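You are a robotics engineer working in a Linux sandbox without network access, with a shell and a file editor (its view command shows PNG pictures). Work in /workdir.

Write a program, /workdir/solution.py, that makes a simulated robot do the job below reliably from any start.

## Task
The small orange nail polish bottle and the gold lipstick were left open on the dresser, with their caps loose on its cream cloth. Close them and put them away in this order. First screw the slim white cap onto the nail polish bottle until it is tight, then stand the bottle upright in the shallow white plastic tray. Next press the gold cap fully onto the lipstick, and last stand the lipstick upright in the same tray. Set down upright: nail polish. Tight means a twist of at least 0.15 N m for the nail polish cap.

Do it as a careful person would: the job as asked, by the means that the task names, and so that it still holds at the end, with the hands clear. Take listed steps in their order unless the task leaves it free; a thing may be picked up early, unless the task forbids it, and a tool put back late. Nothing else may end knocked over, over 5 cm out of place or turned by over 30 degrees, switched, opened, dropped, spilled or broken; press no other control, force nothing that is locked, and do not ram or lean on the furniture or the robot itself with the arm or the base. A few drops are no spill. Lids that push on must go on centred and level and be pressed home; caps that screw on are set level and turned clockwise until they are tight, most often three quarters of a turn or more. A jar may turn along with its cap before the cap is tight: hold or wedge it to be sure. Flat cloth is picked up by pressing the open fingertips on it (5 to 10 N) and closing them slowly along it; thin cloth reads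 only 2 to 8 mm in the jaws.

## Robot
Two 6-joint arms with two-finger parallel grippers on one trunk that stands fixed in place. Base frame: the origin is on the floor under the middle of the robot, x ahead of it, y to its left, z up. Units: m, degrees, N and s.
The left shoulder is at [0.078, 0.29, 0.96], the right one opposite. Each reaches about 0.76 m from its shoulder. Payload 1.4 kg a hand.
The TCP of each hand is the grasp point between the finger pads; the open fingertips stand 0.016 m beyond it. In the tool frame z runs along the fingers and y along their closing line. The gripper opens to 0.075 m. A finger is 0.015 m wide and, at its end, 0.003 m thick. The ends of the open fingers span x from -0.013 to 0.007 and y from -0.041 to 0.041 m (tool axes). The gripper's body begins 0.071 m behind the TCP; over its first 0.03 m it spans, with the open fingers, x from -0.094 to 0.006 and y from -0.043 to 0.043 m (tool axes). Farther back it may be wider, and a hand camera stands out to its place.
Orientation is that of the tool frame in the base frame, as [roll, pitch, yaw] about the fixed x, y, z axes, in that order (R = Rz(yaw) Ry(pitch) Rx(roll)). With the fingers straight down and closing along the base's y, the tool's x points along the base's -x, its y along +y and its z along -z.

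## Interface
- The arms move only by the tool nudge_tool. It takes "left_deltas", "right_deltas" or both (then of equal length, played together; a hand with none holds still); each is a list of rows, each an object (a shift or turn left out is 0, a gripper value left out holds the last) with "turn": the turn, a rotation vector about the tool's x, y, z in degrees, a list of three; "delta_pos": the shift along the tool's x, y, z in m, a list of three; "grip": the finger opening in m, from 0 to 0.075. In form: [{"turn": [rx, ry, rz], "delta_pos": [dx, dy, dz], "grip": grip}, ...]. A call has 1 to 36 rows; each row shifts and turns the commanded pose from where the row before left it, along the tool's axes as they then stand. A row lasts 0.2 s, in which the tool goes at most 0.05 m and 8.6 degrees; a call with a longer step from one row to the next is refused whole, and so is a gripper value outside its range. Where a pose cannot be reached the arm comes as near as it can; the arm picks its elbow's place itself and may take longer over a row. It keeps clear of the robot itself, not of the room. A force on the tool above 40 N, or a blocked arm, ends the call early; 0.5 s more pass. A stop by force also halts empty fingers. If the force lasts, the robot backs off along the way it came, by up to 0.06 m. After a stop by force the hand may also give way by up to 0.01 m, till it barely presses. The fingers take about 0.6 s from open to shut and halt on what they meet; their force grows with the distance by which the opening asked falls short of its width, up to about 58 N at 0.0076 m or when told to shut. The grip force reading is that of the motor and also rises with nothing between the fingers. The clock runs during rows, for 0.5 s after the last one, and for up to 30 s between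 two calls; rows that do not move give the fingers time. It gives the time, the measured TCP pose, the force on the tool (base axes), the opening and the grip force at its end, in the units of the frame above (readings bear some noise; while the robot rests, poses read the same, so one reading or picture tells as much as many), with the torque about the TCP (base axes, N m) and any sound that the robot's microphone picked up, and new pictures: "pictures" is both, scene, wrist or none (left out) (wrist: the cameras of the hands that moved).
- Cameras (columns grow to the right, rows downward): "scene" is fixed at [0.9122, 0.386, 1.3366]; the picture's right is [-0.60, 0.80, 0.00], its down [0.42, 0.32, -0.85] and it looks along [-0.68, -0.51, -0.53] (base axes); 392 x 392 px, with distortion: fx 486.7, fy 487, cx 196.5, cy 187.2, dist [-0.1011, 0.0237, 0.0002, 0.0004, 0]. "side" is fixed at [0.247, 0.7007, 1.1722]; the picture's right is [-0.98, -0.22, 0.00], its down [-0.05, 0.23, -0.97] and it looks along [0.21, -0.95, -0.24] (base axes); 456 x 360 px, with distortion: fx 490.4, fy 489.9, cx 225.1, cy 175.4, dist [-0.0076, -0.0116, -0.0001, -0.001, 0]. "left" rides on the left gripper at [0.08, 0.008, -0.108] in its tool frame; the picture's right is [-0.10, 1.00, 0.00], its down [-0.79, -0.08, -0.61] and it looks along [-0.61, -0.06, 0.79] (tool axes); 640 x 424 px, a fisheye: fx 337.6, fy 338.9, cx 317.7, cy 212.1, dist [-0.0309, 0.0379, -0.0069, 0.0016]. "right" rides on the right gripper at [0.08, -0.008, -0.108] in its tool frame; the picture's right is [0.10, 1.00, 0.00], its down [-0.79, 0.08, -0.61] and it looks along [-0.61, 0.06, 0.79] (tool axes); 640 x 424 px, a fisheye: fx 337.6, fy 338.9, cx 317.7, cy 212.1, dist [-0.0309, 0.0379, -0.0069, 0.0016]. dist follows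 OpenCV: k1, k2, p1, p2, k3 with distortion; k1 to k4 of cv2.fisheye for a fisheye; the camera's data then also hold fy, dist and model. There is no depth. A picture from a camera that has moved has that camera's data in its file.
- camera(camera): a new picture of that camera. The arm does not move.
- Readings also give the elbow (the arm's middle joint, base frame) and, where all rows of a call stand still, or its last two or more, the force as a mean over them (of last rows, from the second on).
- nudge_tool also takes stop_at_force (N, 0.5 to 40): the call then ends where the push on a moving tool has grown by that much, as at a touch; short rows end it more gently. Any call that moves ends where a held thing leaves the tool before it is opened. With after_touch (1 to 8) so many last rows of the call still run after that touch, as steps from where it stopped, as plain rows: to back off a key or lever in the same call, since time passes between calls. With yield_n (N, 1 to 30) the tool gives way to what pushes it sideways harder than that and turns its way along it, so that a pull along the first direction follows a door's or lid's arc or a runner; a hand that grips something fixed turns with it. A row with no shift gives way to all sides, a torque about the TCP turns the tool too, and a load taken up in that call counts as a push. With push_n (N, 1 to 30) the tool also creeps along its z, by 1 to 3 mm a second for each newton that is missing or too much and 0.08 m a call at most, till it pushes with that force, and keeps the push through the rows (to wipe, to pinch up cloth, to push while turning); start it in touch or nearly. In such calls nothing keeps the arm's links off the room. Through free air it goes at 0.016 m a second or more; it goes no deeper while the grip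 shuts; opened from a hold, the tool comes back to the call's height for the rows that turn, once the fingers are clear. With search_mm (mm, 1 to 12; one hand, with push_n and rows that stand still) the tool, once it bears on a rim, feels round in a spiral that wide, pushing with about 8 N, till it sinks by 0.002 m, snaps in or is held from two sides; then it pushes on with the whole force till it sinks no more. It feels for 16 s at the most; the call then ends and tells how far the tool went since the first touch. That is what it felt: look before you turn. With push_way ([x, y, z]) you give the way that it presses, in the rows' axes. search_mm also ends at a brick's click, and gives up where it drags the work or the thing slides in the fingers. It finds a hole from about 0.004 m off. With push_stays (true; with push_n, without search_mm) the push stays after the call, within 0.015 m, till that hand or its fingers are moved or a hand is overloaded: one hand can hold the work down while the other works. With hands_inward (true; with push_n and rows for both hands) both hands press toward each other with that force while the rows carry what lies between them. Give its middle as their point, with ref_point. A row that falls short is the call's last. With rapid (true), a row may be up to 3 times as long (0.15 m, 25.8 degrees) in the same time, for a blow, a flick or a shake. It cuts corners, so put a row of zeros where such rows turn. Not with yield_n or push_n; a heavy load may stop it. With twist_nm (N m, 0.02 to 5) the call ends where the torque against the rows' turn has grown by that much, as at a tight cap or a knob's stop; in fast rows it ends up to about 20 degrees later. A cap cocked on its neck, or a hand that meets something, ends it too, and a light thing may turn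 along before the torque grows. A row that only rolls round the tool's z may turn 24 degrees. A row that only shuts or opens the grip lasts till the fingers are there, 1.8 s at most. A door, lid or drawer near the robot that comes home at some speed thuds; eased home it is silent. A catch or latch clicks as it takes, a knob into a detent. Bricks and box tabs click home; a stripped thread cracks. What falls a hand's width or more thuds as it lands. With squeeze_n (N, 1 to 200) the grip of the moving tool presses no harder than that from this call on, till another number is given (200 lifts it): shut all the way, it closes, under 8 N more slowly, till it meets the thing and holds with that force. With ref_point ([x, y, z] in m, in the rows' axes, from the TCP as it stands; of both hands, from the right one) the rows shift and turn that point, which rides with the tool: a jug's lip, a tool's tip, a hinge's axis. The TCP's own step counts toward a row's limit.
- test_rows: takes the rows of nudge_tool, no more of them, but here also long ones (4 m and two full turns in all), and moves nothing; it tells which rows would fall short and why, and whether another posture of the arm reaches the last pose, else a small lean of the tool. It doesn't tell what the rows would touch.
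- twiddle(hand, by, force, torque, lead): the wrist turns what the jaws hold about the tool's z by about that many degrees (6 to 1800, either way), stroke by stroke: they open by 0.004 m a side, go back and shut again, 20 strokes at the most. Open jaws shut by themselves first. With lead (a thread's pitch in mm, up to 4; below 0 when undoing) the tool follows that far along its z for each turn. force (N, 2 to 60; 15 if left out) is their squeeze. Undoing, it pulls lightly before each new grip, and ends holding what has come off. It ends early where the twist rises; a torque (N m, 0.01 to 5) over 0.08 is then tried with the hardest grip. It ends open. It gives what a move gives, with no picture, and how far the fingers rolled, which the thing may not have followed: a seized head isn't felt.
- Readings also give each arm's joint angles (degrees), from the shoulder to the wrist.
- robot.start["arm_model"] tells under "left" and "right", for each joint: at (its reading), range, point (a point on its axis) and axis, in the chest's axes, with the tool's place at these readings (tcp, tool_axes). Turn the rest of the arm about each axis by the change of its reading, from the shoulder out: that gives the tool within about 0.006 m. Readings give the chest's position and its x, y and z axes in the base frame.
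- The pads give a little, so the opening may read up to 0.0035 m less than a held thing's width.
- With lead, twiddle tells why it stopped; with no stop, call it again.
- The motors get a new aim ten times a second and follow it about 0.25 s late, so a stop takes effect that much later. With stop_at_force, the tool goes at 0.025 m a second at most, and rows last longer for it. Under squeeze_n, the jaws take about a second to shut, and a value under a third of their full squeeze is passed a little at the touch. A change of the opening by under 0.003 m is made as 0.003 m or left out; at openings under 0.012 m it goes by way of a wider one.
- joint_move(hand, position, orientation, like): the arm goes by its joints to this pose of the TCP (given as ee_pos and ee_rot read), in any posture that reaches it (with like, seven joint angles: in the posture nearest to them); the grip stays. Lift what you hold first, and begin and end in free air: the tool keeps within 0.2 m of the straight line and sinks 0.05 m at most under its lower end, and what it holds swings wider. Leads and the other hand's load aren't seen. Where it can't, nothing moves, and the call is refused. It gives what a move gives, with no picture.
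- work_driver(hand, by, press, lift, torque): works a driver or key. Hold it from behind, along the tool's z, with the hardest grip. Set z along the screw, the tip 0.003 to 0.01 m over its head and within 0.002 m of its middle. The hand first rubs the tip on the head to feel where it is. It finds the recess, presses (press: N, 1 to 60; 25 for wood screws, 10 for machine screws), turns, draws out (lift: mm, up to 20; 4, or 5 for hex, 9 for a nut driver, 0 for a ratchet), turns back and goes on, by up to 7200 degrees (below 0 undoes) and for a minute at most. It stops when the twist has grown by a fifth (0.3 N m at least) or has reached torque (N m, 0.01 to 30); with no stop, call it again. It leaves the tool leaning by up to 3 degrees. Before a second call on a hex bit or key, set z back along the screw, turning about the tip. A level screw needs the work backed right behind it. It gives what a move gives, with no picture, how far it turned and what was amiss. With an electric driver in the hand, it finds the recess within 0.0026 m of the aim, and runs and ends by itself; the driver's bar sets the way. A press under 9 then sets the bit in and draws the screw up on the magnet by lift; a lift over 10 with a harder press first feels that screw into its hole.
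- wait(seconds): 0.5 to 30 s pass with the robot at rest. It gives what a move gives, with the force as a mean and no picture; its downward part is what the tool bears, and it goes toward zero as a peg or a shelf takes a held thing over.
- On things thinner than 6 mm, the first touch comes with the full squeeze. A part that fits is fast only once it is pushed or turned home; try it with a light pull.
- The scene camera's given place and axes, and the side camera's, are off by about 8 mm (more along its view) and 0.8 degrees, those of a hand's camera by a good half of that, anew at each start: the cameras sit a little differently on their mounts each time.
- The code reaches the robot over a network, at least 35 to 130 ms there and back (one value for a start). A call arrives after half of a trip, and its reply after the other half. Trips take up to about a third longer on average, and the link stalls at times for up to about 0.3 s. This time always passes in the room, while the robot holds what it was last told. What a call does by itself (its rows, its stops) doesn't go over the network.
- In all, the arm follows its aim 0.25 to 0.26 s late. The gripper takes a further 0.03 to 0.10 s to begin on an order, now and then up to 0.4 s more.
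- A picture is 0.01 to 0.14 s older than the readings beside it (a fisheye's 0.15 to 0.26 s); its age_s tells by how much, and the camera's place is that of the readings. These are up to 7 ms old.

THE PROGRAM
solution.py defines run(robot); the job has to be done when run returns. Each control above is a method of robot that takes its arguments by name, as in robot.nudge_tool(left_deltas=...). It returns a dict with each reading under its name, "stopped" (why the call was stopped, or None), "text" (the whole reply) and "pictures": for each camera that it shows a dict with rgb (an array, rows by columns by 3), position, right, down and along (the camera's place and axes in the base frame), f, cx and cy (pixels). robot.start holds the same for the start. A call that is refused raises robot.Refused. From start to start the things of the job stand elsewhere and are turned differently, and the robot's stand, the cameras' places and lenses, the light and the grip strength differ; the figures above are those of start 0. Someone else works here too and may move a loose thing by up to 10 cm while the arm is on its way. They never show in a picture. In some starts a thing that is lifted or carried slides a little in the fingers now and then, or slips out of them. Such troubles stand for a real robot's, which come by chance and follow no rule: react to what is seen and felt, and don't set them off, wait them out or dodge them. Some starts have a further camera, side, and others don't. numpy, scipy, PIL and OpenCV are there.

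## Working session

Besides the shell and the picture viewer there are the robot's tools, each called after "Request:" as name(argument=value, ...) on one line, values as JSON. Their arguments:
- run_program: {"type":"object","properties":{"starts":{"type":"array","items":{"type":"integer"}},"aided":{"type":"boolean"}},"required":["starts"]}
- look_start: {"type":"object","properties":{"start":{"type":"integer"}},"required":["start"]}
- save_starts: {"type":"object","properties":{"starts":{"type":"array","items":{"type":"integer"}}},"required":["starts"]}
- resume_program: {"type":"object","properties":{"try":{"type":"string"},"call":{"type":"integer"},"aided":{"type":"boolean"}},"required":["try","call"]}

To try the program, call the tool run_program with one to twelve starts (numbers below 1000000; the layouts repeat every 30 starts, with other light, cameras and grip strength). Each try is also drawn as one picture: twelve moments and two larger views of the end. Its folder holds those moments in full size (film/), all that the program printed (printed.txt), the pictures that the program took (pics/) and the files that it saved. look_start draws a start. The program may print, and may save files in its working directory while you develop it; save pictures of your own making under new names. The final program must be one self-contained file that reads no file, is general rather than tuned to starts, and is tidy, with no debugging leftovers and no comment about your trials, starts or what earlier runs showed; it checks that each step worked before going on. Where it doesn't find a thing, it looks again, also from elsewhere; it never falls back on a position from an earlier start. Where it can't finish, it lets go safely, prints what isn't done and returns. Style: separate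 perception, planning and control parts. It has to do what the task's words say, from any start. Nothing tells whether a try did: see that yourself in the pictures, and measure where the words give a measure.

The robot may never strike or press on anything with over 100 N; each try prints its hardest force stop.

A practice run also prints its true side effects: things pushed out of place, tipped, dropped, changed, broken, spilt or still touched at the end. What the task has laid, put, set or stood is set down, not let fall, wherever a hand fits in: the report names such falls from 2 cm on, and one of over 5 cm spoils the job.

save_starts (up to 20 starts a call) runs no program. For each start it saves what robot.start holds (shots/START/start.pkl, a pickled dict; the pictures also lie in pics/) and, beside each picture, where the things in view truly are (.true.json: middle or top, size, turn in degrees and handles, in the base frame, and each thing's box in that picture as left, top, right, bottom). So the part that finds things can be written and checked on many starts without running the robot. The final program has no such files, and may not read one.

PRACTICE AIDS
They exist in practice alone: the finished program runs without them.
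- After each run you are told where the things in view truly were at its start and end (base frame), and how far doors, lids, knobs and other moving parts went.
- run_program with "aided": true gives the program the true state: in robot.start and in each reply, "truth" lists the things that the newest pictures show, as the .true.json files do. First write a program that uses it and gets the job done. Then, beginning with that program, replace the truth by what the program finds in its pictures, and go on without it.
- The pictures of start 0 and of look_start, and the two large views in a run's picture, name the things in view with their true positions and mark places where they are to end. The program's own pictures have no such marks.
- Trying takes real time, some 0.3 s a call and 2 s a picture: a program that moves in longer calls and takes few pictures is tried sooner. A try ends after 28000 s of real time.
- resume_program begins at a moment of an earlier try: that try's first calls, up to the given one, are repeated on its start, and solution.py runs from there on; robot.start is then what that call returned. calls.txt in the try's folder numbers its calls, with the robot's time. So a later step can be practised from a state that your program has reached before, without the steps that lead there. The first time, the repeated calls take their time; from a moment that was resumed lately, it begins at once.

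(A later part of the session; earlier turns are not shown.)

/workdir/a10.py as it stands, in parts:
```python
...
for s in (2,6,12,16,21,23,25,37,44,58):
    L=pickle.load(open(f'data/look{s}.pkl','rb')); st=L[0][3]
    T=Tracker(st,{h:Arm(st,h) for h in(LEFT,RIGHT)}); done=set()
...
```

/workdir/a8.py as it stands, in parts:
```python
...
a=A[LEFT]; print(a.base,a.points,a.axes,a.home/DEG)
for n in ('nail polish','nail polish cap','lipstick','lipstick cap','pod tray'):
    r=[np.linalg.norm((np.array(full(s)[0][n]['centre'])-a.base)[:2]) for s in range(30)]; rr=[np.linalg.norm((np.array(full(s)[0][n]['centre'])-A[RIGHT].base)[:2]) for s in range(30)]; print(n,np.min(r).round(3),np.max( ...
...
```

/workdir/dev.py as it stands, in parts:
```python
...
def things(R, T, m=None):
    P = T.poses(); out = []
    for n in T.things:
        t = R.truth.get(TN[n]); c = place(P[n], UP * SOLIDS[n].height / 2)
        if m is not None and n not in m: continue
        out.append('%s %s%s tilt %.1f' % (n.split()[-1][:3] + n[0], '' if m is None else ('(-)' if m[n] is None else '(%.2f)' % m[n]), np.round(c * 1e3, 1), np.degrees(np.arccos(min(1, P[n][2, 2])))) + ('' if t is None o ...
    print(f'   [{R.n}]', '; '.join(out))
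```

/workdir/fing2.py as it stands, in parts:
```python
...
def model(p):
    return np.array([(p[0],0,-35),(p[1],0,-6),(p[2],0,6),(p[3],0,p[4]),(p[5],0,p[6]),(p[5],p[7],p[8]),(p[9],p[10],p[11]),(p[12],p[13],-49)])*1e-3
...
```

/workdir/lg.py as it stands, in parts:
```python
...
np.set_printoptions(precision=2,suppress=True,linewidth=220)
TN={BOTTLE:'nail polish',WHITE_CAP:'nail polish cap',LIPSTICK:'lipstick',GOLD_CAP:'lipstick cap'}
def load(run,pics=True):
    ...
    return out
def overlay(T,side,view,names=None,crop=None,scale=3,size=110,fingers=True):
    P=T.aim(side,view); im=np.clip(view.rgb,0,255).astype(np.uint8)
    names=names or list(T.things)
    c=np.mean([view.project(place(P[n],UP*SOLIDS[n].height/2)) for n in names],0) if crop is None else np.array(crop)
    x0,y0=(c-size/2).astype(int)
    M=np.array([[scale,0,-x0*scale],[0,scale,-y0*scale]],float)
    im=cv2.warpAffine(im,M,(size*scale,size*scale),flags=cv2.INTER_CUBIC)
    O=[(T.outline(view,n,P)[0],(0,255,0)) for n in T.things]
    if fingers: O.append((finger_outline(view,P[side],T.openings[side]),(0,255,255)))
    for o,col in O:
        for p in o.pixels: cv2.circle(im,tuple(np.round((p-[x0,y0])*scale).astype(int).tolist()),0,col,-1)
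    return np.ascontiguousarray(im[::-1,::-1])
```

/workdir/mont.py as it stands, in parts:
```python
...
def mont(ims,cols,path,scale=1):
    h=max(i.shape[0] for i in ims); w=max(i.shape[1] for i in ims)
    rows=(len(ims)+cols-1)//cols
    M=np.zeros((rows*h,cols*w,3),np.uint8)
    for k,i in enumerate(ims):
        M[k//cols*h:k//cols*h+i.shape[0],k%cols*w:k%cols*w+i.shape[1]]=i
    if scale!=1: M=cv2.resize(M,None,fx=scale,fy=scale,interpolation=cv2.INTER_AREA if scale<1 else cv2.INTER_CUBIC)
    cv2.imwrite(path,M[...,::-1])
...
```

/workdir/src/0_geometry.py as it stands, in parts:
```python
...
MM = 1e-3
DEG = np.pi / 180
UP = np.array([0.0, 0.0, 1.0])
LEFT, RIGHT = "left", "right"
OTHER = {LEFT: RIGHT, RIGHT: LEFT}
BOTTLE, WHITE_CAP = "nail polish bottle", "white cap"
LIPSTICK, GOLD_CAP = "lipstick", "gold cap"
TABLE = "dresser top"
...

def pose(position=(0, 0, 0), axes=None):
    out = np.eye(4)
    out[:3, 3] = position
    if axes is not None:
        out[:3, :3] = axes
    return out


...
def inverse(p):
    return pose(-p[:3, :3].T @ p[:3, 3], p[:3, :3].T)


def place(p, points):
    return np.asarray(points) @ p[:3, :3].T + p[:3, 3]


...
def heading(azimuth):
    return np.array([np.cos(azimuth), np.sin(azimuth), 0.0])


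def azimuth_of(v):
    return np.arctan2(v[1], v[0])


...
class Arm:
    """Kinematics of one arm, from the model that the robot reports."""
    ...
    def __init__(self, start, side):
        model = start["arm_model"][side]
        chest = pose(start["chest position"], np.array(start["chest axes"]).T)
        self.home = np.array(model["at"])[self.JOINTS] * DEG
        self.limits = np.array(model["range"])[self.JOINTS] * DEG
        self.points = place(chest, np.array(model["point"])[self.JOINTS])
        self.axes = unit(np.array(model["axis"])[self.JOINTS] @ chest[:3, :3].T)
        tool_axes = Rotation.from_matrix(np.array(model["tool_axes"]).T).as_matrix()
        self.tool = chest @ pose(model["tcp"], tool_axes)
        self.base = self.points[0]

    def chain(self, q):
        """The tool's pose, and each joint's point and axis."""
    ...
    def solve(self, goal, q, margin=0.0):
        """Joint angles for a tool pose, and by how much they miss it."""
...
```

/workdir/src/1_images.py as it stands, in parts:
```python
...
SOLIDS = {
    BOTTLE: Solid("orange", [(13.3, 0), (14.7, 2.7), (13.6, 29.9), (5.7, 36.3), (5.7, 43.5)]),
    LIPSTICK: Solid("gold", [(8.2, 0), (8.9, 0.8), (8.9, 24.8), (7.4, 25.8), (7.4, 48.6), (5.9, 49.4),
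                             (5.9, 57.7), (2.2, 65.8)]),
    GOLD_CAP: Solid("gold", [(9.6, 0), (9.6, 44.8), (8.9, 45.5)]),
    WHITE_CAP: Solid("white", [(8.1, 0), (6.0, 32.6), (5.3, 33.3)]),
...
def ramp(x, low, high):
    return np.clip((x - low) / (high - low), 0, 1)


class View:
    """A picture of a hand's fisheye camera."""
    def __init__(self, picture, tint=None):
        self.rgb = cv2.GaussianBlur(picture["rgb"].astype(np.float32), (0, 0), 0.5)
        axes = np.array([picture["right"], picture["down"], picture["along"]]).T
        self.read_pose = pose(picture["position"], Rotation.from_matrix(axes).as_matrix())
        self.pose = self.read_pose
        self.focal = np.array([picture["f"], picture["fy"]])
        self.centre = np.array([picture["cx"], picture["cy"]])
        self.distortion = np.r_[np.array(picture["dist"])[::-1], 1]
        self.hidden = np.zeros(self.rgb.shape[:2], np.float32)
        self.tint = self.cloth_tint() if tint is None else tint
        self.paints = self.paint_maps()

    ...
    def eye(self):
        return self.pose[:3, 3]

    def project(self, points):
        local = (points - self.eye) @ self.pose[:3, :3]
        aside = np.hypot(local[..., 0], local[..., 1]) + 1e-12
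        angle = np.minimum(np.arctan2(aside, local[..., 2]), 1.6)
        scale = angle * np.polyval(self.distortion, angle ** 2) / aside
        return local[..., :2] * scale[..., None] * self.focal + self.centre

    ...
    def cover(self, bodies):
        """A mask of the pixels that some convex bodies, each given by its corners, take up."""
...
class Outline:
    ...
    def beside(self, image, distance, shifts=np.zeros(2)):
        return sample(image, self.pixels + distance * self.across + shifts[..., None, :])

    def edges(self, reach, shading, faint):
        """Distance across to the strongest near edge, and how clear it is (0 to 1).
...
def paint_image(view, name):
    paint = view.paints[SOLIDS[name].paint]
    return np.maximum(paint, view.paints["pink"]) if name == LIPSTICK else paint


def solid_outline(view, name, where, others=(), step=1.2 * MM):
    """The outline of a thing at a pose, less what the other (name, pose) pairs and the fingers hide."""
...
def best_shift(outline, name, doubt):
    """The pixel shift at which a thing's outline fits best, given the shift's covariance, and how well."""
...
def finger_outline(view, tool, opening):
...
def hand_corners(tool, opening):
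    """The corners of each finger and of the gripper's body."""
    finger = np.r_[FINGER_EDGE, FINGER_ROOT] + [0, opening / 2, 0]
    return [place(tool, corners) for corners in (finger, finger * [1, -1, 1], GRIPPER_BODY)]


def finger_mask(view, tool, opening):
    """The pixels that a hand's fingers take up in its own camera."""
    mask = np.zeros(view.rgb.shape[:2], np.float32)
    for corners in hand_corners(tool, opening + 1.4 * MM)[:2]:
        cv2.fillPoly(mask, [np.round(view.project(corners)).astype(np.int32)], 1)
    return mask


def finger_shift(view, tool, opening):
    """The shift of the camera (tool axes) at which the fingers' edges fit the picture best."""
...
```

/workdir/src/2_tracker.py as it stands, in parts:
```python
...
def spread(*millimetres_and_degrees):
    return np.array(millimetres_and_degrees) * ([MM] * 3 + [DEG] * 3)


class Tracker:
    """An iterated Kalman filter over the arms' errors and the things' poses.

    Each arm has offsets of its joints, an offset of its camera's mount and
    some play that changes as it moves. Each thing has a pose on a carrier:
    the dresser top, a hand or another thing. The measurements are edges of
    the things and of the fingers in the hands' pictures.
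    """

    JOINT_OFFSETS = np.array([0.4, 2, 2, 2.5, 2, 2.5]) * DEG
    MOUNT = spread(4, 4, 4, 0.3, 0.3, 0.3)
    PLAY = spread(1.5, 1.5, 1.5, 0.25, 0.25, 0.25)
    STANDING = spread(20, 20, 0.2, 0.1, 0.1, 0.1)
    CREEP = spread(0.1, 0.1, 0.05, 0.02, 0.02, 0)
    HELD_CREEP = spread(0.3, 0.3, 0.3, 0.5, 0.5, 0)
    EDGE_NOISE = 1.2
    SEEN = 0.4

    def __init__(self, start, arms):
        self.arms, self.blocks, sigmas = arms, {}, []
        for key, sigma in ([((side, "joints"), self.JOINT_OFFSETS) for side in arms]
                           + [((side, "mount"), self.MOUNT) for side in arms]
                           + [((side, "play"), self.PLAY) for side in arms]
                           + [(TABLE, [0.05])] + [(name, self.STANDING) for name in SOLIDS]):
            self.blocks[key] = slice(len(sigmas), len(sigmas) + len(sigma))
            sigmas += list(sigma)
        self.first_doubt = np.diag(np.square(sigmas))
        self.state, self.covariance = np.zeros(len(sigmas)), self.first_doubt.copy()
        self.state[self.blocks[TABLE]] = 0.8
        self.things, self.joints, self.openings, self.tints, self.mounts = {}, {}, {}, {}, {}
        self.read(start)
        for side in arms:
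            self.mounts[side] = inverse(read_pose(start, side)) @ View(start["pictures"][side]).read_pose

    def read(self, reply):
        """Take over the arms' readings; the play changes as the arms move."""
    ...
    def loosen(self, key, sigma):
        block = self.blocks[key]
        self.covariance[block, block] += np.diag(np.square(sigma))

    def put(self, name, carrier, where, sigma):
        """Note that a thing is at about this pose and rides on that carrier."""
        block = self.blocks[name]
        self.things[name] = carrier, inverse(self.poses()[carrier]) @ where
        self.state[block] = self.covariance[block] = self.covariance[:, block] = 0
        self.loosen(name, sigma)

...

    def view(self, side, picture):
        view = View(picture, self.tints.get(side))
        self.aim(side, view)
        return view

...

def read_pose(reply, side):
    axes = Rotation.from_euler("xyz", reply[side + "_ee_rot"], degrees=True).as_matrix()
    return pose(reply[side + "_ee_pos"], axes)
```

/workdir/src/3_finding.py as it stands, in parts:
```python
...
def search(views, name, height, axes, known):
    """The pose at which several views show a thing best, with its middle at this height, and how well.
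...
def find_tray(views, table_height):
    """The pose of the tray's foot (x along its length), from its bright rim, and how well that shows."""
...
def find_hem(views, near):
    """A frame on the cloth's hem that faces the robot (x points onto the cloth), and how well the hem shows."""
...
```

View /workdir/start0/pics/000_scene.png

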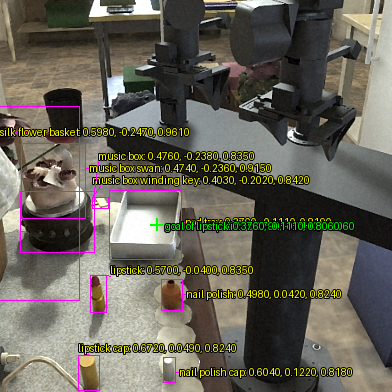

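```bash
cd /workdir && cp -r src src_old && python3 - <<'E'
import re
s=open('src/2_tracker.py').read()
s=s.replace('''class Tracker:
    """An iterated''','''class Sighting:
    """Points on the edge of a hand or a thing, and the lines in a picture on which they were seen."""

    NOISE, SHARED_NOISE = 1.0, np.array([0.3, 0.3, 0.5])

    def __init__(self, key, where, outline, distances, weights):
        self.key, self.points, self.across = key, place(inverse(where), outline.points), outline.across
        self.pixels = outline.pixels + distances[:, None] * outline.across
        weights, shared = weights / self.NOISE ** 2, np.c_[self.across, np.ones(len(weights))]
        tied = shared * weights[:, None]
        self.weights = np.diag(weights) - tied @ np.linalg.solve(shared.T @ tied + np.diag(self.SHARED_NOISE ** -2), tied.T)

    def compare(self, view, where):
        """How far the lines are from the points (pixels), and how that changes with a twist about the base's origin."""
        points = place(where, self.points)
        gaps = [((self.pixels - view.project(points + nudge)) * self.across).sum(axis=1) for nudge in np.eye(4, 3, -1) * 1e-5]
        gain = (gaps[0] - gaps[1:]).T / 1e-5
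        return gaps[0], np.c_[gain, np.cross(points, gain)]


class Shot:
    """A view with the readings that belong to it and what was sighted in it."""

    def __init__(self, side, view, joints):
        self.side, self.view, self.joints, self.sightings, self.play = side, view, joints, {}, np.zeros(6)


class Tracker:
    """An iterated''')
a=s.index('    def view(self, side, picture):'); b=s.index('def read_pose')
s=s[:a]+'''    def shot(self, side, picture):
        """Take in a picture that belongs to the last readings."""
        first = side not in self.tints
        shot = Shot(side, View(picture, self.tints.get(side)), dict(self.joints))
        self.tints[side] = shot.view.tint
        self.aim(shot)
        if first:
            shift = finger_shift(shot.view, self[side], self.openings[side])
            self.state[self.blocks[side, "mount"]][:3] += shift @ self.mounts[side][:3, :3]
        self.fit(shot, [side], (4, 3, 2, 2) if first else (2, 2), self.state)
        return shot

    def aim(self, shot):
        """Give a shot's view the best known pose of its camera; return all poses."""
        poses, view, side = self.poses(), shot.view, shot.side
        view.pose = poses[side, "camera"]
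        other = view.cover(hand_corners(poses[OTHER[side]], self.openings[OTHER[side]]))
        view.hidden = finger_mask(view, poses[side], self.openings[side]) + cv2.dilate(other, np.ones((5, 5)))
        return poses

    def outline(self, view, name, poses, step=1.2 * MM):
        others = [(other, poses[other]) for other in self.things if other != name]
        return solid_outline(view, name, poses[name], others, step)

    def sight(self, view, key, poses, reach):
        """The edges of a hand's fingers or of a thing, within reach (pixels) of where they are expected."""
        if key in self.arms:
            outline = finger_outline(view, poses[key], self.openings[key])
            distances, clear = outline.edges(reach, 1.0, 20)
        else:
            outline = self.outline(view, key, poses)[0]
            distances, clear = outline.edges(reach, 0.4, 6)
            clear *= ramp(outline.beside(paint_image(view, key), -3), 0.05, 0.3)
        return Sighting(key, poses[key], outline, distances, clear / (1 + (4 * distances / reach) ** 2))

    def equations(self, shot, keys, slopes):
        """The normal equations that a shot's sightings give for a step from the present state."""
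        poses, total, pull = self.poses(), 0, 0
        shot.view.pose = poses[shot.side, "camera"]
        for key in keys:
            gaps, rows = shot.sightings[key].compare(shot.view, poses[key])
            rows = rows @ (slopes[key] - slopes[shot.side, "camera"])
            weighted = rows.T @ shot.sightings[key].weights
            total, pull = total + weighted @ rows, pull + weighted @ gaps
        return total, pull

    def fit(self, shot, keys, reaches, guess):
        """Update the filter with the edges of these hands or things, starting from a guess of the state."""
        prior, slopes, information = self.state.copy(), self.slopes(), scaled_inverse(self.covariance)
        self.state = guess.copy()
        for reach in reaches:
            poses = self.aim(shot)
            shot.sightings.update({key: self.sight(shot.view, key, poses, reach) for key in keys})
            total, pull = self.equations(shot, keys, slopes)
            self.covariance = scaled_inverse(information + total)
            self.state += self.covariance @ (pull + information @ (prior - self.state))
        shot.play = self.state[self.blocks[shot.side, "play"]].copy()
        self.aim(shot)

    def spot(self, shot, names):
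        """Find the things' outlines one by one, each near where the ones before let it be expected.

        Returns the state that this suggests and how well each thing matched (None: hidden).
        """
        prior, covariance, slopes, matches = self.state.copy(), self.covariance, self.slopes(), {}
        for name in [n for n in SOLIDS if n in names]:
            outline, share = self.outline(shot.view, name, self.aim(shot), 2 * MM)
            matches[name] = None
            if share > 0.3:
                across = outline.across
                rows = outline.rows() @ (slopes[name] - slopes[shot.side, "camera"])
                rows = np.linalg.solve(across.T @ across + 0.1 * np.eye(2), across.T @ rows)
                doubt = rows @ covariance @ rows.T + np.eye(2)
                shift, matches[name] = best_shift(outline, name, doubt + np.eye(2))
                if matches[name] > self.SEEN:
                    gain = covariance @ rows.T @ np.linalg.inv(doubt)
                    self.state, covariance = self.state + gain @ shift, covariance - gain @ rows @ covariance
        guess, self.state = self.state, prior
        return guess, matches

    def follow(self, shot, names):
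        """Follow the named things in a shot; return how well each was seen (None: hidden)."""
        for name in names:
            self.loosen(name, self.HELD_CREEP if self.things[name][0] in self.arms else self.CREEP)
        guess, matches = self.spot(shot, names)
        seen = [n for n, match in matches.items() if match and match > self.SEEN]
        if seen:
            self.fit(shot, seen, (4, 4, 3, 2, 2), guess)
        self.aim(shot)
        return matches

    def adjust(self, shots):
        """Fit all shots so far together, each with a play of its own; nothing may have been moved.

        One by one, the first shots are fitted about too poor a guess of the arms' errors.
        """
        size, now = len(self.state), self.joints
        state = np.concatenate([self.state] + [shot.play for shot in shots])
        prior = np.r_[self.first_state, np.zeros(6 * len(shots))]
        weights = np.r_[self.first_sigmas, np.tile(self.PLAY, len(shots))] ** -2
        for _ in range(5):
            total, pull, latest = np.diag(weights), weights * (prior - state), np.arange(size)
            for k, shot in enumerate(shots):
                latest[self.blocks[shot.side, "play"]] = size + 6 * k + np.arange(6)
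                self.state, self.joints, shot.play = state[latest], shot.joints, state[size + 6 * k:][:6]
                more_total, more_pull = self.equations(shot, shot.sightings, self.slopes())
                total[np.ix_(latest, latest)] += more_total
                pull[latest] += more_pull
            covariance = scaled_inverse(total)
            state += covariance @ pull
        self.state, self.covariance, self.joints = state[latest], covariance[np.ix_(latest, latest)], now


def scaled_inverse(matrix):
    scale = np.outer(*[np.diag(matrix) ** -0.5] * 2)
    return np.linalg.inv(matrix * scale) * scale


'''+s[b:]
s=s.replace('''        self.first_doubt = np.diag(np.square(sigmas))
        self.state, self.covariance = np.zeros(len(sigmas)), self.first_doubt.copy()
        self.state[self.blocks[TABLE]] = 0.8
''','''        self.first_state, self.first_sigmas = np.zeros(len(sigmas)), np.array(sigmas)
        self.first_state[self.blocks[TABLE]] = 0.8
        self.state, self.covariance = self.first_state.copy(), np.diag(self.first_sigmas ** 2)
''').replace("    EDGE_NOISE = 1.2\n","")
open('src/2_tracker.py','w').write(s)
E
cat > a9.py <<'E'
from lg import *
import time
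for s in [int(a) for a in sys.argv[1:]] or (2,6,12,16,21,23,25,37,44,58):
    L=pickle.load(open(f'data/look{s}.pkl','rb')); st=L[0][3]; t0=time.time()
    T=Tracker(st,{h:Arm(st,h) for h in(LEFT,RIGHT)})
    TR={t['name']:t for l in L for t in l[3].get('truth',[]) if 'centre' in t}; tr={k:np.array(t['centre']) for k,t in TR.items()}; out=[]; o2=[]; o3=[]; S=[]; o4=[]
    nrm=heading(TR['lace runner']['yaw']*DEG)
    known=lambda:[(k,T[k]) for k in T.things]
    for n,name,kw,o in L[1:]:
        if name!='camera': T.read(o); continue
        (h,p),=o['pictures'].items(); sh=T.shot(h,p); S.append(sh); V=[x.view for x in S]
        if T.things: m=T.follow(sh,list(T.things)); o4.append(' '.join('%.2f'%(x or 0) for x in m.values())); T.adjust(S)
        for nm in (BOTTLE,LIPSTICK,GOLD_CAP,WHITE_CAP):
            if nm not in T.things and (nm!=WHITE_CAP or len(V)>2):
                w,sc=search(V[-3:] if nm==WHITE_CAP else V[-1:],nm,T.table_height+SOLIDS[nm].height/2,[UP],known())
                out.append('%s %.2f %.0f'%(nm[:3],sc,-1 if w is None else np.linalg.norm(w[:2,3]-tr[TN[nm]][:2])*1e3))
                if sc>0.7: T.put(nm,TABLE,w,T.STANDING); T.follow(sh,[nm]); T.adjust(S)
        D=np.array([T[k][:2,3]-tr[TN[k]][:2] for k in T.things]); d=D.mean(0)
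        o4.append('t%.3f'%T.table_height)
        if len(V)>2 and 0:
            t,sc=find_tray(V[-3:],T.table_height); o2.append('%.2f %.0fmm %.0f'%(sc,np.linalg.norm(t[:2,3]-d-tr['pod tray'][:2])*1e3,(azimuth_of(t[:3,0])/DEG-TR['pod tray']['yaw']+90)%180-90))
            t,sc=find_hem(V[-3:],np.mean([T[k][:3,3] for k in T.things],0)); o3.append('%.2f %.0fmm %.0f'%(sc,(t[:2,3]-d-tr['nail polish cap'][:2])@nrm[:2]*1e3,azimuth_of(t[:3,0])/DEG-TR['lace runner']['yaw']))
    print(s,' '.join(out),'table %.3f'%T.table_height,(D*1e3).round().astype(int).tolist(),'%.1fs'%(time.time()-t0)); print('    ',' | '.join(o4))
    print('     play',[(x.play/T.PLAY).round(1).tolist() for x in S[:5:2]],'J',T.state[T.blocks[LEFT,'joints']]/DEG)
E
python3 a9.py
```

```text
2 nai 0.77 19 lip 0.96 2 gol 1.00 10 whi 0.94 13 table 0.799 [[-7, 3], [-4, 2], [-7, 6], [-8, 5]] 5.2s
     t0.786 | 0.95 0.93 1.00 | t0.791 | 0.91 0.96 1.00 | t0.795 | 0.98 0.95 1.00 0.94 | t0.797 | 0.90 0.93 0.99 0.78 | t0.798 | 0.98 0.79 0.99 0.87 | t0.799
     play [[-0.2, -0.8, -0.3, 0.4, -0.1, 0.3], [-0.1, 0.7, 0.3, -0.7, 0.4, -0.0], [-0.1, -0.2, -0.2, 0.2, -0.5, -0.1]] J [-0.29  0.35 -0.14  2.44  0.26 -1.75]
6 nai 0.79 11 lip 0.93 9 gol 1.00 6 whi 0.97 6 table 0.796 [[-8, -3], [-7, -4], [-6, -3], [-6, -2]] 5.0s
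     t0.792 | 0.93 0.93 0.85 | t0.791 | 0.80 0.99 1.00 | t0.793 | 0.90 0.93 0.99 0.96 | t0.795 | 0.81 0.91 0.96 0.86 | t0.794 | 0.90 0.70 0.00 0.79 | t0.796
     play [[-0.1, -0.6, -0.3, 0.4, -0.1, 0.4], [0.3, 0.0, 0.0, -0.0, 0.3, -0.2], [-0.3, 0.6, 0.2, -0.1, -0.0, -0.2]] J [-0.11  0.12  0.67  1.48 -0.22  0.81]
12 nai 0.81 29 lip 0.97 17 gol 1.00 10 whi 0.92 14 table 0.794 [[-16, 0], [-17, -1], [-16, -1], [-21, 2]] 5.1s
     t0.784 | 0.84 0.93 0.99 | t0.786 | 0.91 0.96 1.00 | t0.791 | 0.94 0.96 1.00 0.71 | t0.791 | 0.85 0.88 0.86 0.80 | t0.794 | 0.98 0.93 0.00 0.95 | t0.794
     play [[-0.1, -0.2, -0.1, 0.2, 0.2, 0.1], [0.2, 0.1, 0.2, -0.1, -0.0, 0.1], [-0.6, -0.3, -0.1, -0.3, -0.8, -0.1]] J [-0.11  0.04  1.33  2.91 -0.5  -0.7 ]
16 nai 0.77 17 lip 0.96 14 gol 1.00 6 whi 0.96 4 table 0.801 [[-8, -2], [-8, -4], [-6, -5], [-5, -3]] 5.1s
     t0.789 | 0.86 0.91 0.99 | t0.794 | 0.81 0.95 0.99 | t0.796 | 0.82 0.94 0.99 0.93 | t0.798 | 0.85 0.94 0.98 0.84 | t0.797 | 0.32 0.30 0.75 0.13 | t0.801
     play [[0.3, -0.5, -0.1, 0.2, 0.2, 0.4], [0.4, 0.1, 0.4, 0.2, 0.0, 0.4], [-0.0, 0.4, 0.7, 0.1, 0.3, -0.3]] J [ 0.32 -0.36  0.32  1.48  0.08 -1.33]
21 nai 0.91 19 lip 0.89 16 gol 0.99 12 whi 0.64 10 whi 0.65 13 whi 0.67 8 whi 0.45 8 table 0.809 [[1, -9], [6, -11], [2, -9]] 4.9s
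     t0.813 | 0.94 0.86 0.29 | t0.831 | 0.96 0.88 0.97 | t0.821 | 0.93 0.90 1.00 | t0.817 | 0.91 0.88 0.94 | t0.809 | 0.09 0.18 0.01 | t0.809
     play [[0.5, -0.3, 1.2, -0.1, 0.7, 0.5], [3.2, 1.9, 0.8, 0.8, 2.7, 0.9], [0.4, 0.5, 0.1, -0.0, 0.7, 0.2]] J [ 0.   -2.25  0.51 -1.46 -2.66  4.29]
23 nai 0.90 18 lip 0.95 4 gol 1.00 3 whi 0.81 13 table 0.796 [[-6, -3], [-5, -3], [-6, -1], [-7, -1]] 5.0s
     t0.790 | 0.99 0.86 1.00 | t0.791 | 0.98 0.93 0.99 | t0.796 | 0.98 0.92 1.00 0.88 | t0.798 | 0.94 0.90 0.99 0.59 | t0.798 | 0.97 0.82 0.99 0.75 | t0.796
     play [[-0.1, -1.0, -0.4, 0.1, 0.1, 0.5], [0.3, 0.5, 0.6, -0.4, 0.2, 0.2], [-0.5, 0.2, -0.3, 0.2, -0.5, -0.3]] J [-0.08  0.23  0.8   1.3  -0.56 -0.47]
25 nai 0.91 5 lip 0.98 14 gol 0.99 13 whi 0.95 4 table 0.796 [[5, 2], [8, 1], [6, 5], [4, 4]] 5.1s
     t0.798 | 0.99 0.95 1.00 | t0.797 | 0.95 0.96 1.00 | t0.798 | 0.93 0.95 1.00 0.00 | t0.798 | 0.96 0.94 0.98 0.87 | t0.798 | 0.95 0.89 0.98 0.94 | t0.796
     play [[-0.4, -0.3, -0.1, 0.3, 0.2, 0.5], [0.2, 0.4, 0.3, -0.5, 0.1, 0.1], [-0.2, -0.3, -0.3, 0.0, -0.5, -0.6]] J [-0.12  0.36 -0.01 -0.63  0.95 -0.83]
37 nai 0.00 -1 lip 0.94 5 gol 0.99 6 nai 0.87 7 whi 0.97 5 table 0.802 [[2, -7], [3, -5], [2, -5], [2, -4]] 5.2s
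     t0.802 | 0.90 1.00 | t0.804 | 0.95 0.95 1.00 | t0.804 | 0.97 0.95 0.99 1.00 | t0.804 | 0.88 0.91 0.99 0.63 | t0.805 | 0.96 0.91 0.99 0.81 | t0.802
     play [[0.1, 0.5, -0.3, -0.5, 0.2, -0.4], [0.4, 0.0, 0.3, -0.3, 0.3, 0.8], [-0.0, -0.3, -0.3, 0.4, -0.9, -0.4]] J [-0.27 -0.48  0.16 -0.3  -1.41  2.02]
44 nai 0.87 12 lip 0.95 20 gol 1.00 17 whi 0.94 9 table 0.803 [[5, 0], [5, -1], [6, -1], [7, -1]] 5.1s
     t0.800 | 0.90 0.92 1.00 | t0.796 | 0.95 0.96 1.00 | t0.804 | 0.94 0.96 0.99 0.96 | t0.806 | 0.88 0.89 0.96 0.45 | t0.803 | 0.95 0.90 0.00 0.98 | t0.803
     play [[-0.4, -1.0, -0.6, -0.0, -0.5, 0.8], [-0.0, -0.2, -0.3, 0.5, -0.1, -0.5], [-0.1, 1.1, -0.9, 0.5, -0.5, -0.3]] J [-0.01 -0.8   0.12 -1.26 -0.27 -0.22]
58 nai 0.74 24 lip 0.97 16 gol 0.95 11 whi 0.88 3 table 0.797 [[-3, 1], [-1, 2], [-2, 4], [-3, 4]] 5.1s
     t0.795 | 0.84 0.95 0.98 | t0.790 | 0.90 0.98 0.98 | t0.795 | 0.77 0.95 0.97 0.00 | t0.796 | 0.86 0.92 0.99 0.60 | t0.796 | 0.82 0.91 1.00 0.88 | t0.797
     play [[-0.1, -1.0, -0.2, -0.1, -0.3, 0.7], [0.3, 0.3, 0.5, -0.2, -0.0, 0.1], [-0.3, 0.1, -0.4, 0.6, -0.5, -0.5]] J [-0.04  0.27  0.28  1.12  1.41 -0.14]
```

```bash
cd /workdir && python3 - <<'E'
s=open('lg.py').read()
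s=s.replace("def overlay(T,side,view,names=None,crop=None,scale=3,size=110,fingers=True):\n    P=T.aim(side,view);","def overlay(T,shot,names=None,crop=None,scale=3,size=110,fingers=True):\n    side,view=shot.side,shot.view; P=T.aim(shot);")
open('lg.py','w').write(s)
s=open('a9.py').read()
s=s.replace("import time\n","import time\nfrom mont import mont\nims=[]\n").replace("        o4.append('t%.3f'%T.table_height)\n","        o4.append('t%.3f'%T.table_height)\n        if s==21 and n in(2,4,12) or s==16 and n==12: ims.append(overlay(T,sh,crop=(320,212),scale=1,size=520)); print(n,(T.state[T.blocks[h,'mount']]/spread(1,1,1,1,1,1)).round(1),T.state[T.blocks[h,'joints']]/DEG)\n")+"if ims: mont(ims,2,'pics/a.png')\n"
open('a9.py','w').write(s)
E
python3 a9.py 21 16
```

```text
2 [ 3.1 -0.2  9.5 -0.1  0.1  0.4] [-0.07 -1.6  -0.63 -0.47 -0.95  5.47]
4 [ 3.   0.1  9.8 -0.1  0.2  0.4] [-0.04 -3.77 -1.64  1.29 -1.61  5.99]
12 [ 0.9  0.5 -2.6  0.   0.  -0. ] [-0.12 -2.96 -2.96 -4.62 -2.96 -4.62]
21 nai 0.91 19 lip 0.89 16 gol 0.99 12 whi 0.64 10 whi 0.65 13 whi 0.67 8 whi 0.45 8 table 0.809 [[1, -9], [6, -11], [2, -9]] 5.3s
     t0.813 | 0.94 0.86 0.29 | t0.831 | 0.96 0.88 0.97 | t0.821 | 0.93 0.90 1.00 | t0.817 | 0.91 0.88 0.94 | t0.809 | 0.09 0.18 0.01 | t0.809
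     play [[0.5, -0.3, 1.2, -0.1, 0.7, 0.5], [3.2, 1.9, 0.8, 0.8, 2.7, 0.9], [0.4, 0.5, 0.1, -0.0, 0.7, 0.2]] J [ 0.   -2.25  0.51 -1.46 -2.66  4.29]
12 [ 7.6  2.4  1.2  0.1 -0.  -0.2] [ 0.05 -0.09 -0.87 -3.33 -1.68 -8.08]
16 nai 0.77 17 lip 0.96 14 gol 1.00 6 whi 0.96 4 table 0.801 [[-8, -2], [-8, -4], [-6, -5], [-5, -3]] 5.2s
     t0.789 | 0.86 0.91 0.99 | t0.794 | 0.81 0.95 0.99 | t0.796 | 0.82 0.94 0.99 0.93 | t0.798 | 0.85 0.94 0.98 0.84 | t0.797 | 0.32 0.30 0.75 0.13 | t0.801
     play [[0.3, -0.5, -0.1, 0.2, 0.2, 0.4], [0.4, 0.1, 0.4, 0.2, 0.0, 0.4], [-0.0, 0.4, 0.7, 0.1, 0.3, -0.3]] J [ 0.32 -0.36  0.32  1.48  0.08 -1.33]
```

View /workdir/pics/a.png

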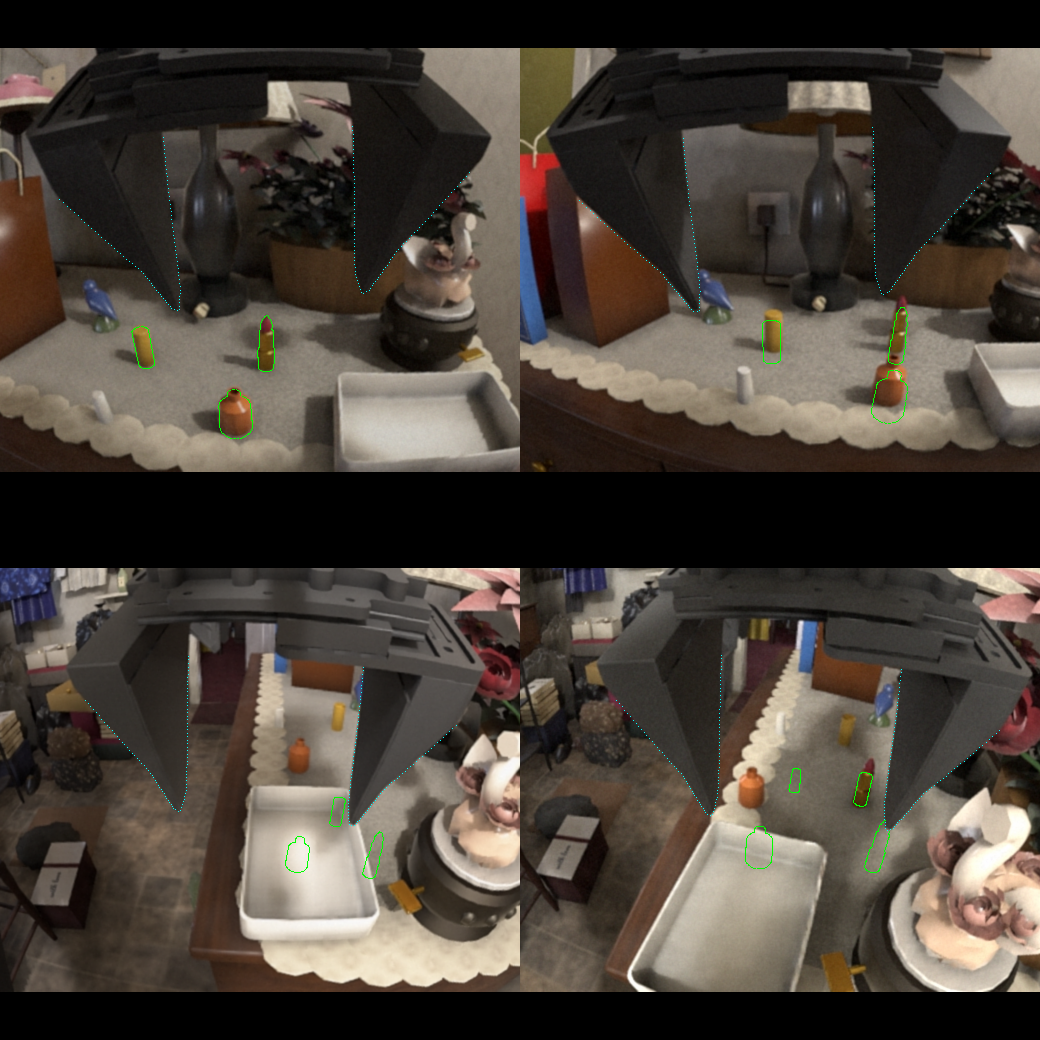

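```bash
cd /workdir && python3 - <<'E'
s=open('src/0_geometry.py').read()
s=s.replace('''def pose(position=(0, 0, 0), axes=None):''','''def exact_axes(x, y, z):
    """The rotation matrix nearest to three rounded axes."""
    return Rotation.from_matrix(np.array([x, y, z]).T).as_matrix()


def pose(position=(0, 0, 0), axes=None):''')
s=s.replace('''np.array(start["chest axes"]).T)''','''exact_axes(*start["chest axes"]))''')
s=s.replace('''        tool_axes = Rotation.from_matrix(np.array(model["tool_axes"]).T).as_matrix()
        self.tool = chest @ pose(model["tcp"], tool_axes)
''','''        self.tool = chest @ pose(model["tcp"], exact_axes(*model["tool_axes"]))
''')
open('src/0_geometry.py','w').write(s)
s=open('src/1_images.py').read()
s=s.replace('''        axes = np.array([picture["right"], picture["down"], picture["along"]]).T
        self.read_pose = pose(picture["position"], Rotation.from_matrix(axes).as_matrix())
''','''        self.read_pose = pose(picture["position"], exact_axes(picture["right"], picture["down"], picture["along"]))
''')
open('src/1_images.py','w').write(s)
E
python3 a9.py 21 16
```

```text
2 [ 3.1 -0.2  9.5 -0.   0.1  0.4] [-0.07 -0.66 -0.05  0.07 -2.13  2.71]
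4 [ 3.2 -0.2  9.6 -0.1  0.1  0.5] [-0.12 -0.31 -0.35 -0.69 -2.64  2.19]
12 [ 0.6  0.6 -2.7  0.1  0.1 -0. ] [-0.34  1.29 -0.38  2.36 -0.17 -3.55]
21 nai 0.91 19 lip 0.97 17 gol 0.99 10 whi 0.79 7 table 0.802 [[0, -10], [-1, -12], [1, -14], [3, -12]] 5.5s
     t0.796 | 0.98 0.87 1.00 | t0.796 | 0.96 0.95 1.00 | t0.801 | 0.95 0.95 1.00 0.81 | t0.802 | 0.92 0.89 0.98 0.64 | t0.800 | 0.99 0.00 1.00 0.81 | t0.802
     play [[-0.5, -0.8, -0.2, 0.2, -0.2, 0.5], [0.5, 0.2, -0.2, 0.5, -0.5, -0.4], [1.0, 0.8, 0.2, 0.1, 0.5, -0.2]] J [ 0.01 -1.12  0.58 -1.65 -2.88  2.56]
12 [ 7.5  2.4  1.1  0.2  0.  -0.2] [ 0.09  1.86 -0.19  2.32  2.36 -4.87]
16 nai 0.75 17 lip 0.97 9 gol 1.00 7 whi 0.95 3 table 0.795 [[-6, -1], [-6, -2], [-5, -1], [-5, 0]] 5.2s
     t0.793 | 0.89 0.91 1.00 | t0.791 | 0.80 0.97 1.00 | t0.795 | 0.80 0.94 0.99 0.92 | t0.797 | 0.85 0.94 0.99 0.82 | t0.797 | 0.97 0.82 0.99 0.82 | t0.795
     play [[0.5, -0.9, -0.3, -0.1, 0.0, 0.3], [0.3, 0.2, 0.3, -0.0, -0.1, 0.2], [-0.5, 0.5, 0.0, 0.3, -0.2, -0.0]] J [ 0.22  0.08  1.03  0.41  0.4  -0.96]
```

```bash
cd /workdir && sed -e 's/T.adjust(S)/0/g' -e 's/if s==21 and n in(2,4,12) or s==16 and n==12/if 0/' -e "/     play/d" a9.py > a9b.py && python3 a9b.py | grep -v '^ ' ; sed -e 's/if s==21 and n in(2,4,12) or s==16 and n==12/if 0/' -e "/     play/d" a9.py > a9c.py; python3 a9c.py | grep -v '^ '
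```

```text
2 nai 0.77 21 lip 0.97 2 gol 1.00 12 whi 0.94 17 table 0.800 [[-7, 3], [-4, 3], [-7, 6], [-9, 5]] 2.0s
6 nai 0.76 15 lip 0.94 8 gol 1.00 6 whi 0.96 6 table 0.798 [[-8, -3], [-7, -3], [-7, -1], [-7, -1]] 2.0s
12 nai 0.81 29 lip 0.96 17 gol 1.00 8 whi 0.92 14 table 0.793 [[-15, 0], [-16, 0], [-15, 0], [-21, 2]] 1.9s
16 nai 0.75 17 lip 0.97 9 gol 1.00 7 whi 0.95 7 table 0.795 [[-7, -1], [-6, -2], [-5, -1], [-5, 0]] 2.0s
21 nai 0.91 19 lip 0.97 17 gol 0.98 13 whi 0.76 6 table 0.801 [[0, -9], [-1, -11], [1, -13], [3, -12]] 2.0s
23 nai 0.90 18 lip 0.95 4 gol 1.00 3 whi 0.81 13 table 0.796 [[-7, -3], [-6, -3], [-6, -1], [-7, -1]] 1.9s
25 nai 0.91 5 lip 0.98 14 gol 0.99 13 whi 0.94 6 table 0.795 [[5, 2], [7, 1], [5, 5], [3, 4]] 1.9s
37 nai 0.00 -1 lip 0.94 5 gol 0.99 6 nai 0.87 8 whi 0.97 6 table 0.801 [[1, -7], [2, -5], [1, -5], [1, -4]] 2.0s
44 nai 0.89 16 lip 0.95 23 gol 1.00 14 whi 0.95 7 table 0.802 [[3, -1], [3, -1], [3, -1], [4, -1]] 1.8s
58 nai 0.76 24 lip 0.97 19 gol 0.96 17 whi 0.80 0 table 0.797 [[-3, 1], [-2, 2], [-2, 4], [-3, 3]] 1.9s
2 nai 0.77 21 lip 0.97 2 gol 1.00 12 whi 0.94 13 table 0.799 [[-7, 3], [-4, 2], [-7, 6], [-8, 5]] 5.2s
6 nai 0.76 15 lip 0.94 8 gol 1.00 6 whi 0.96 9 table 0.798 [[-8, -3], [-7, -4], [-7, -2], [-7, -2]] 5.1s
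12 nai 0.81 29 lip 0.96 17 gol 1.00 10 whi 0.92 14 table 0.794 [[-16, 0], [-17, -1], [-16, -1], [-22, 2]] 5.2s
16 nai 0.75 17 lip 0.97 9 gol 1.00 7 whi 0.95 3 table 0.795 [[-6, -1], [-6, -2], [-5, -1], [-5, 0]] 5.2s
21 nai 0.91 19 lip 0.97 17 gol 0.99 10 whi 0.79 7 table 0.802 [[0, -10], [-1, -12], [1, -14], [3, -12]] 5.1s
23 nai 0.90 18 lip 0.95 4 gol 1.00 3 whi 0.81 13 table 0.796 [[-6, -3], [-5, -3], [-6, -1], [-7, -1]] 5.1s
25 nai 0.91 5 lip 0.98 14 gol 0.99 13 whi 0.95 4 table 0.796 [[5, 2], [8, 1], [6, 5], [4, 4]] 5.1s
37 nai 0.00 -1 lip 0.94 5 gol 0.99 6 nai 0.87 7 whi 0.97 5 table 0.802 [[2, -7], [3, -5], [2, -5], [2, -4]] 5.3s
44 nai 0.89 16 lip 0.95 23 gol 1.00 14 whi 0.94 4 table 0.802 [[3, -1], [2, -1], [3, -2], [4, -2]] 5.1s
58 nai 0.76 24 lip 0.97 19 gol 0.96 17 whi 0.87 3 table 0.797 [[-3, 2], [-1, 2], [-2, 4], [-3, 3]] 5.1s
```

```bash
cd /workdir && ls runs runs/015_start0 runs/015_start0/film && python3 - <<'E'
import cv2,numpy as np
a=cv2.imread('start0/pics/000_side.png'); a=cv2.resize(a,None,fx=2.2,fy=2.2,interpolation=cv2.INTER_CUBIC); cv2.imwrite('pics/a.png',a)
E
```

```text
runs:
003_start0
004_start0
004_start1
005_start0
005_start1
005_start2
006_start0
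007_start0
008_start0
008_start1
009_start0
010_start0
011_start0
011_start3
012_start0
013_start0
014_start0
015_start0
016_start0
017_start0
018_start0
019_start0
020_start12
020_start16
020_start2
020_start21
020_start23
020_start25
020_start37
020_start44
020_start58
020_start6

runs/015_start0:
calls.txt
ck_on.pkl
ck_over.pkl
film
film.png
log.pkl
pics
printed.txt
solution.py

runs/015_start0/film:
00_0s.png
01_8s.png
02_14s.png
03_27s.png
04_33s.png
05_39s.png
06_45s.png
07_52s.png
08_59s.png
09_76s.png
10_83s.png
11_84s.png
```

View /workdir/pics/a.png

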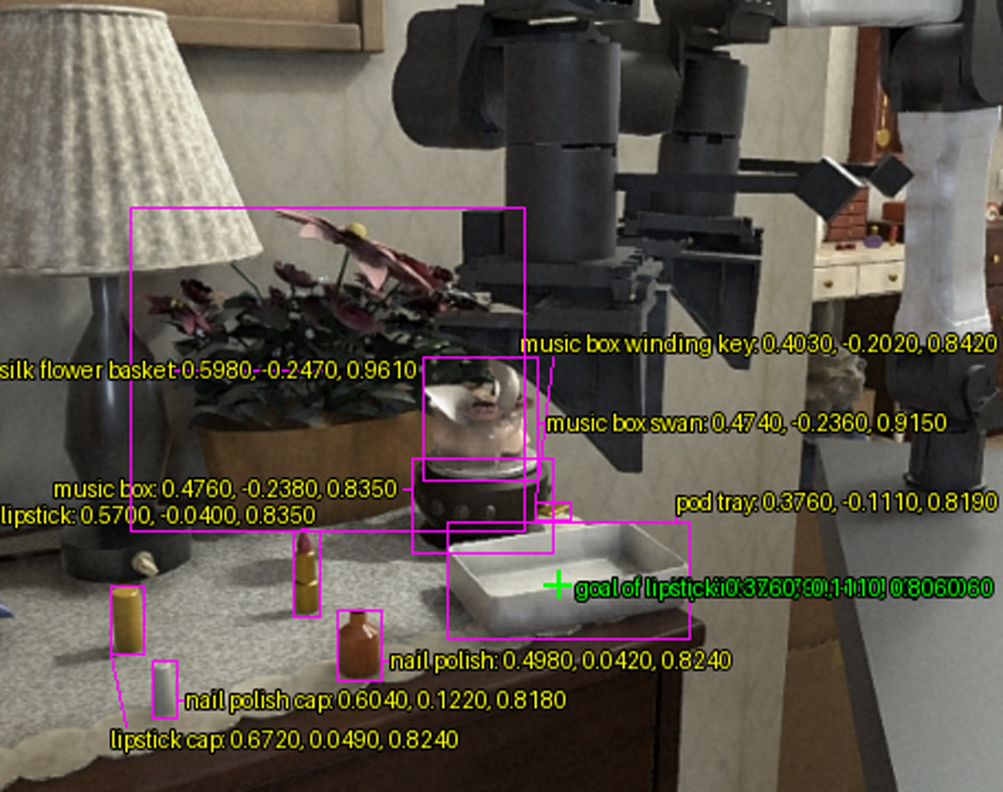

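```bash
cd /workdir && grep -l 'rel yaw' runs/*/printed.txt; grep -h 'rel yaw' runs/014_start0/printed.txt | cut -c1-190; grep -h -A1 'press' runs/019_start0/printed.txt | cut -c1-230 | head -24
```

```text
runs/013_start0/printed.txt
[100] l press 3 t151.5 p[579.5 -37.4 854.3] err [ 0.48 -1.06 -1.02] [ 0.04  0.09 -0.1 ] F[1.4, -1.3, 2.2] T[0.05, 0.08, -0.05] w0.019 g45.6 
      [] [([0.573, -0.04, 0.835], 1), ([0.573, -0.041, 0.852], 2)] [ 0.37 -0.49  0.22]
[102] l press 6 t153.3 p[579.3 -37.2 852.8] err [ 0.23 -0.83 -2.58] [ 0.09  0.29 -0.18] F[-0.2, -0.6, 6.3] T[-0.05, -0.06, 0.01] w0.019 g45.2 
      [] [([0.573, -0.04, 0.835], 1), ([0.573, -0.041, 0.852], 2)] [ 0.54 -0.55  0.31]
[104] l press 9 t155.0 p[578.1 -36.6 851.1] err [-0.92 -0.22 -4.19] [ 0.07  0.18 -0.2 ] F[0.7, -0.3, 8.6] T[0.01, 0.07, -0.04] w0.019 g45.7 
      [] [([0.573, -0.04, 0.834], 0), ([0.573, -0.041, 0.852], 2)] [ 0.39  0.22 -0.41]
[106] l press 12 t156.8 p[576.6 -36.2 848.9] err [-2.48  0.19 -6.45] [ 0.23  0.55 -0.18] F[-0.1, -0.8, 12.5] T[0.02, 0.08, -0.04] w0.019 g45.7 
      [] [([0.573, -0.04, 0.834], 0), ([0.573, -0.041, 0.851], 1)] [ 0.44  0.39 -0.24]
[108] l press 14 t158.3 p[576.  -36.3 847.8] err [-3.02  0.11 -7.5 ] [ 0.37  0.81 -0.38] F[-3.1, 1.4, 14.2] T[-0.06, -0.07, -0.06] w0.019 g45.2 
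      [] [([0.573, -0.04, 0.834], 0), ([0.573, -0.041, 0.851], 2)] [0.59 0.18 0.13]
[110] l press 16 t159.8 p[575.4 -36.3 846.3] err [-3.65  0.03 -9.06] [ 0.42  0.89 -0.38] F[-1.1, 0.7, 15.3] T[-0.11, -0.1, -0.06] w0.0188 g45.9 
      ['heard: snap'] [([0.573, -0.04, 0.834], 0), ([0.572, -0.041, 0.851], 2)] [ 0.69  0.32 -0.01]
[112] l press 18 t161.4 p[573.6 -35.2 843.7] err [ -5.43   1.14 -11.61] [ 0.67  1.32 -0.28] F[-0.3, -0.4, 17.6] T[-0.08, -0.09, -0.08] w0.019 g45.6 
      [] [([0.573, -0.04, 0.834], 0), ([0.572, -0.041, 0.851], 1)] [0.7  0.59 0.21]
[114] l press 20 t162.9 p[573.9 -34.6 842.4] err [ -5.1    1.79 -12.96] [ 0.82  1.7  -0.36] F[-1.5, 1.4, 19.7] T[-0.12, -0.13, -0.02] w0.0188 g45.6 
      [] [([0.573, -0.04, 0.834], 0), ([0.573, -0.041, 0.851], 2)] [0.99 0.11 0.8 ]
[116] l press 22 t164.4 p[573.4 -34.2 841.2] err [ -5.63   2.2  -14.12] [ 0.81  1.7  -0.36] F[-0.7, -0.1, 21.1] T[-0.09, -0.07, -0.03] w0.0188 g45.7 
      [] [([0.573, -0.04, 0.834], 0), ([0.572, -0.041, 0.85], 1)] [0.97 0.44 0.48]
[118] l press 24 t166.7 p[582.8 -40.8 858.3] err [ 3.74 -4.43  2.94] [-2.13 -2.26 -0.33] F[-7.6, 4.0, 2.5] T[-0.06, 0.0, 0.03] w0.0188 g45.3 stopped in row 4 (left hand): the arm was blocked; the commanded pose is now the measured
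      ['stopped in row 4 (left hand): the arm was blocked; the commanded pose is now the measured one'] [([0.575, -0.042, 0.835], 1), ([0.574, -0.042, 0.851], 1)] [ 0.01  1.71 -4.73]
```

```bash
cd /workdir && python3 - <<'E'
from lg import *
st=pickle.load(open('shots/0/start.pkl','rb'))
A=Arm(st,LEFT); q=np.array(st['left_joint angles'])[Arm.JOINTS]*DEG
t,p,a=A.chain(q); print(place(inverse(t),p)*1e3); print(a@t[:3,:3]); print(A.limits/DEG); print(A.base, Arm(st,RIGHT).base,Arm(st,RIGHT).limits[0]/DEG)
E
cat runs/015_start0/calls.txt | tail -3
```

```text
[[ 239.9   155.69  103.58]
 [ 222.23  145.77   62.79]
 [ 174.45  117.87 -195.34]
 [ -43.72   -0.43 -240.26]
 [ -78.7   -18.75 -166.28]
 [ -44.03   -0.03 -130.96]]
[[ 0.    0.01  1.  ]
 [-0.48  0.88 -0.01]
 [-0.48  0.88 -0.01]
 [-0.48  0.88 -0.01]
 [-0.88 -0.48  0.  ]
 [ 0.   -0.   -1.  ]]
[[-148.  173.]
 [ -88.  118.]
 [   2.  175.]
 [ -88.   88.]
 [   2.  178.]
 [-118.  118.]]
[0.06 0.3  0.92] [ 0.06 -0.3   0.92] [-148.  173.]
58 83.2 s nudge_tool
59 83.4 s camera
60 83.6 s camera
```

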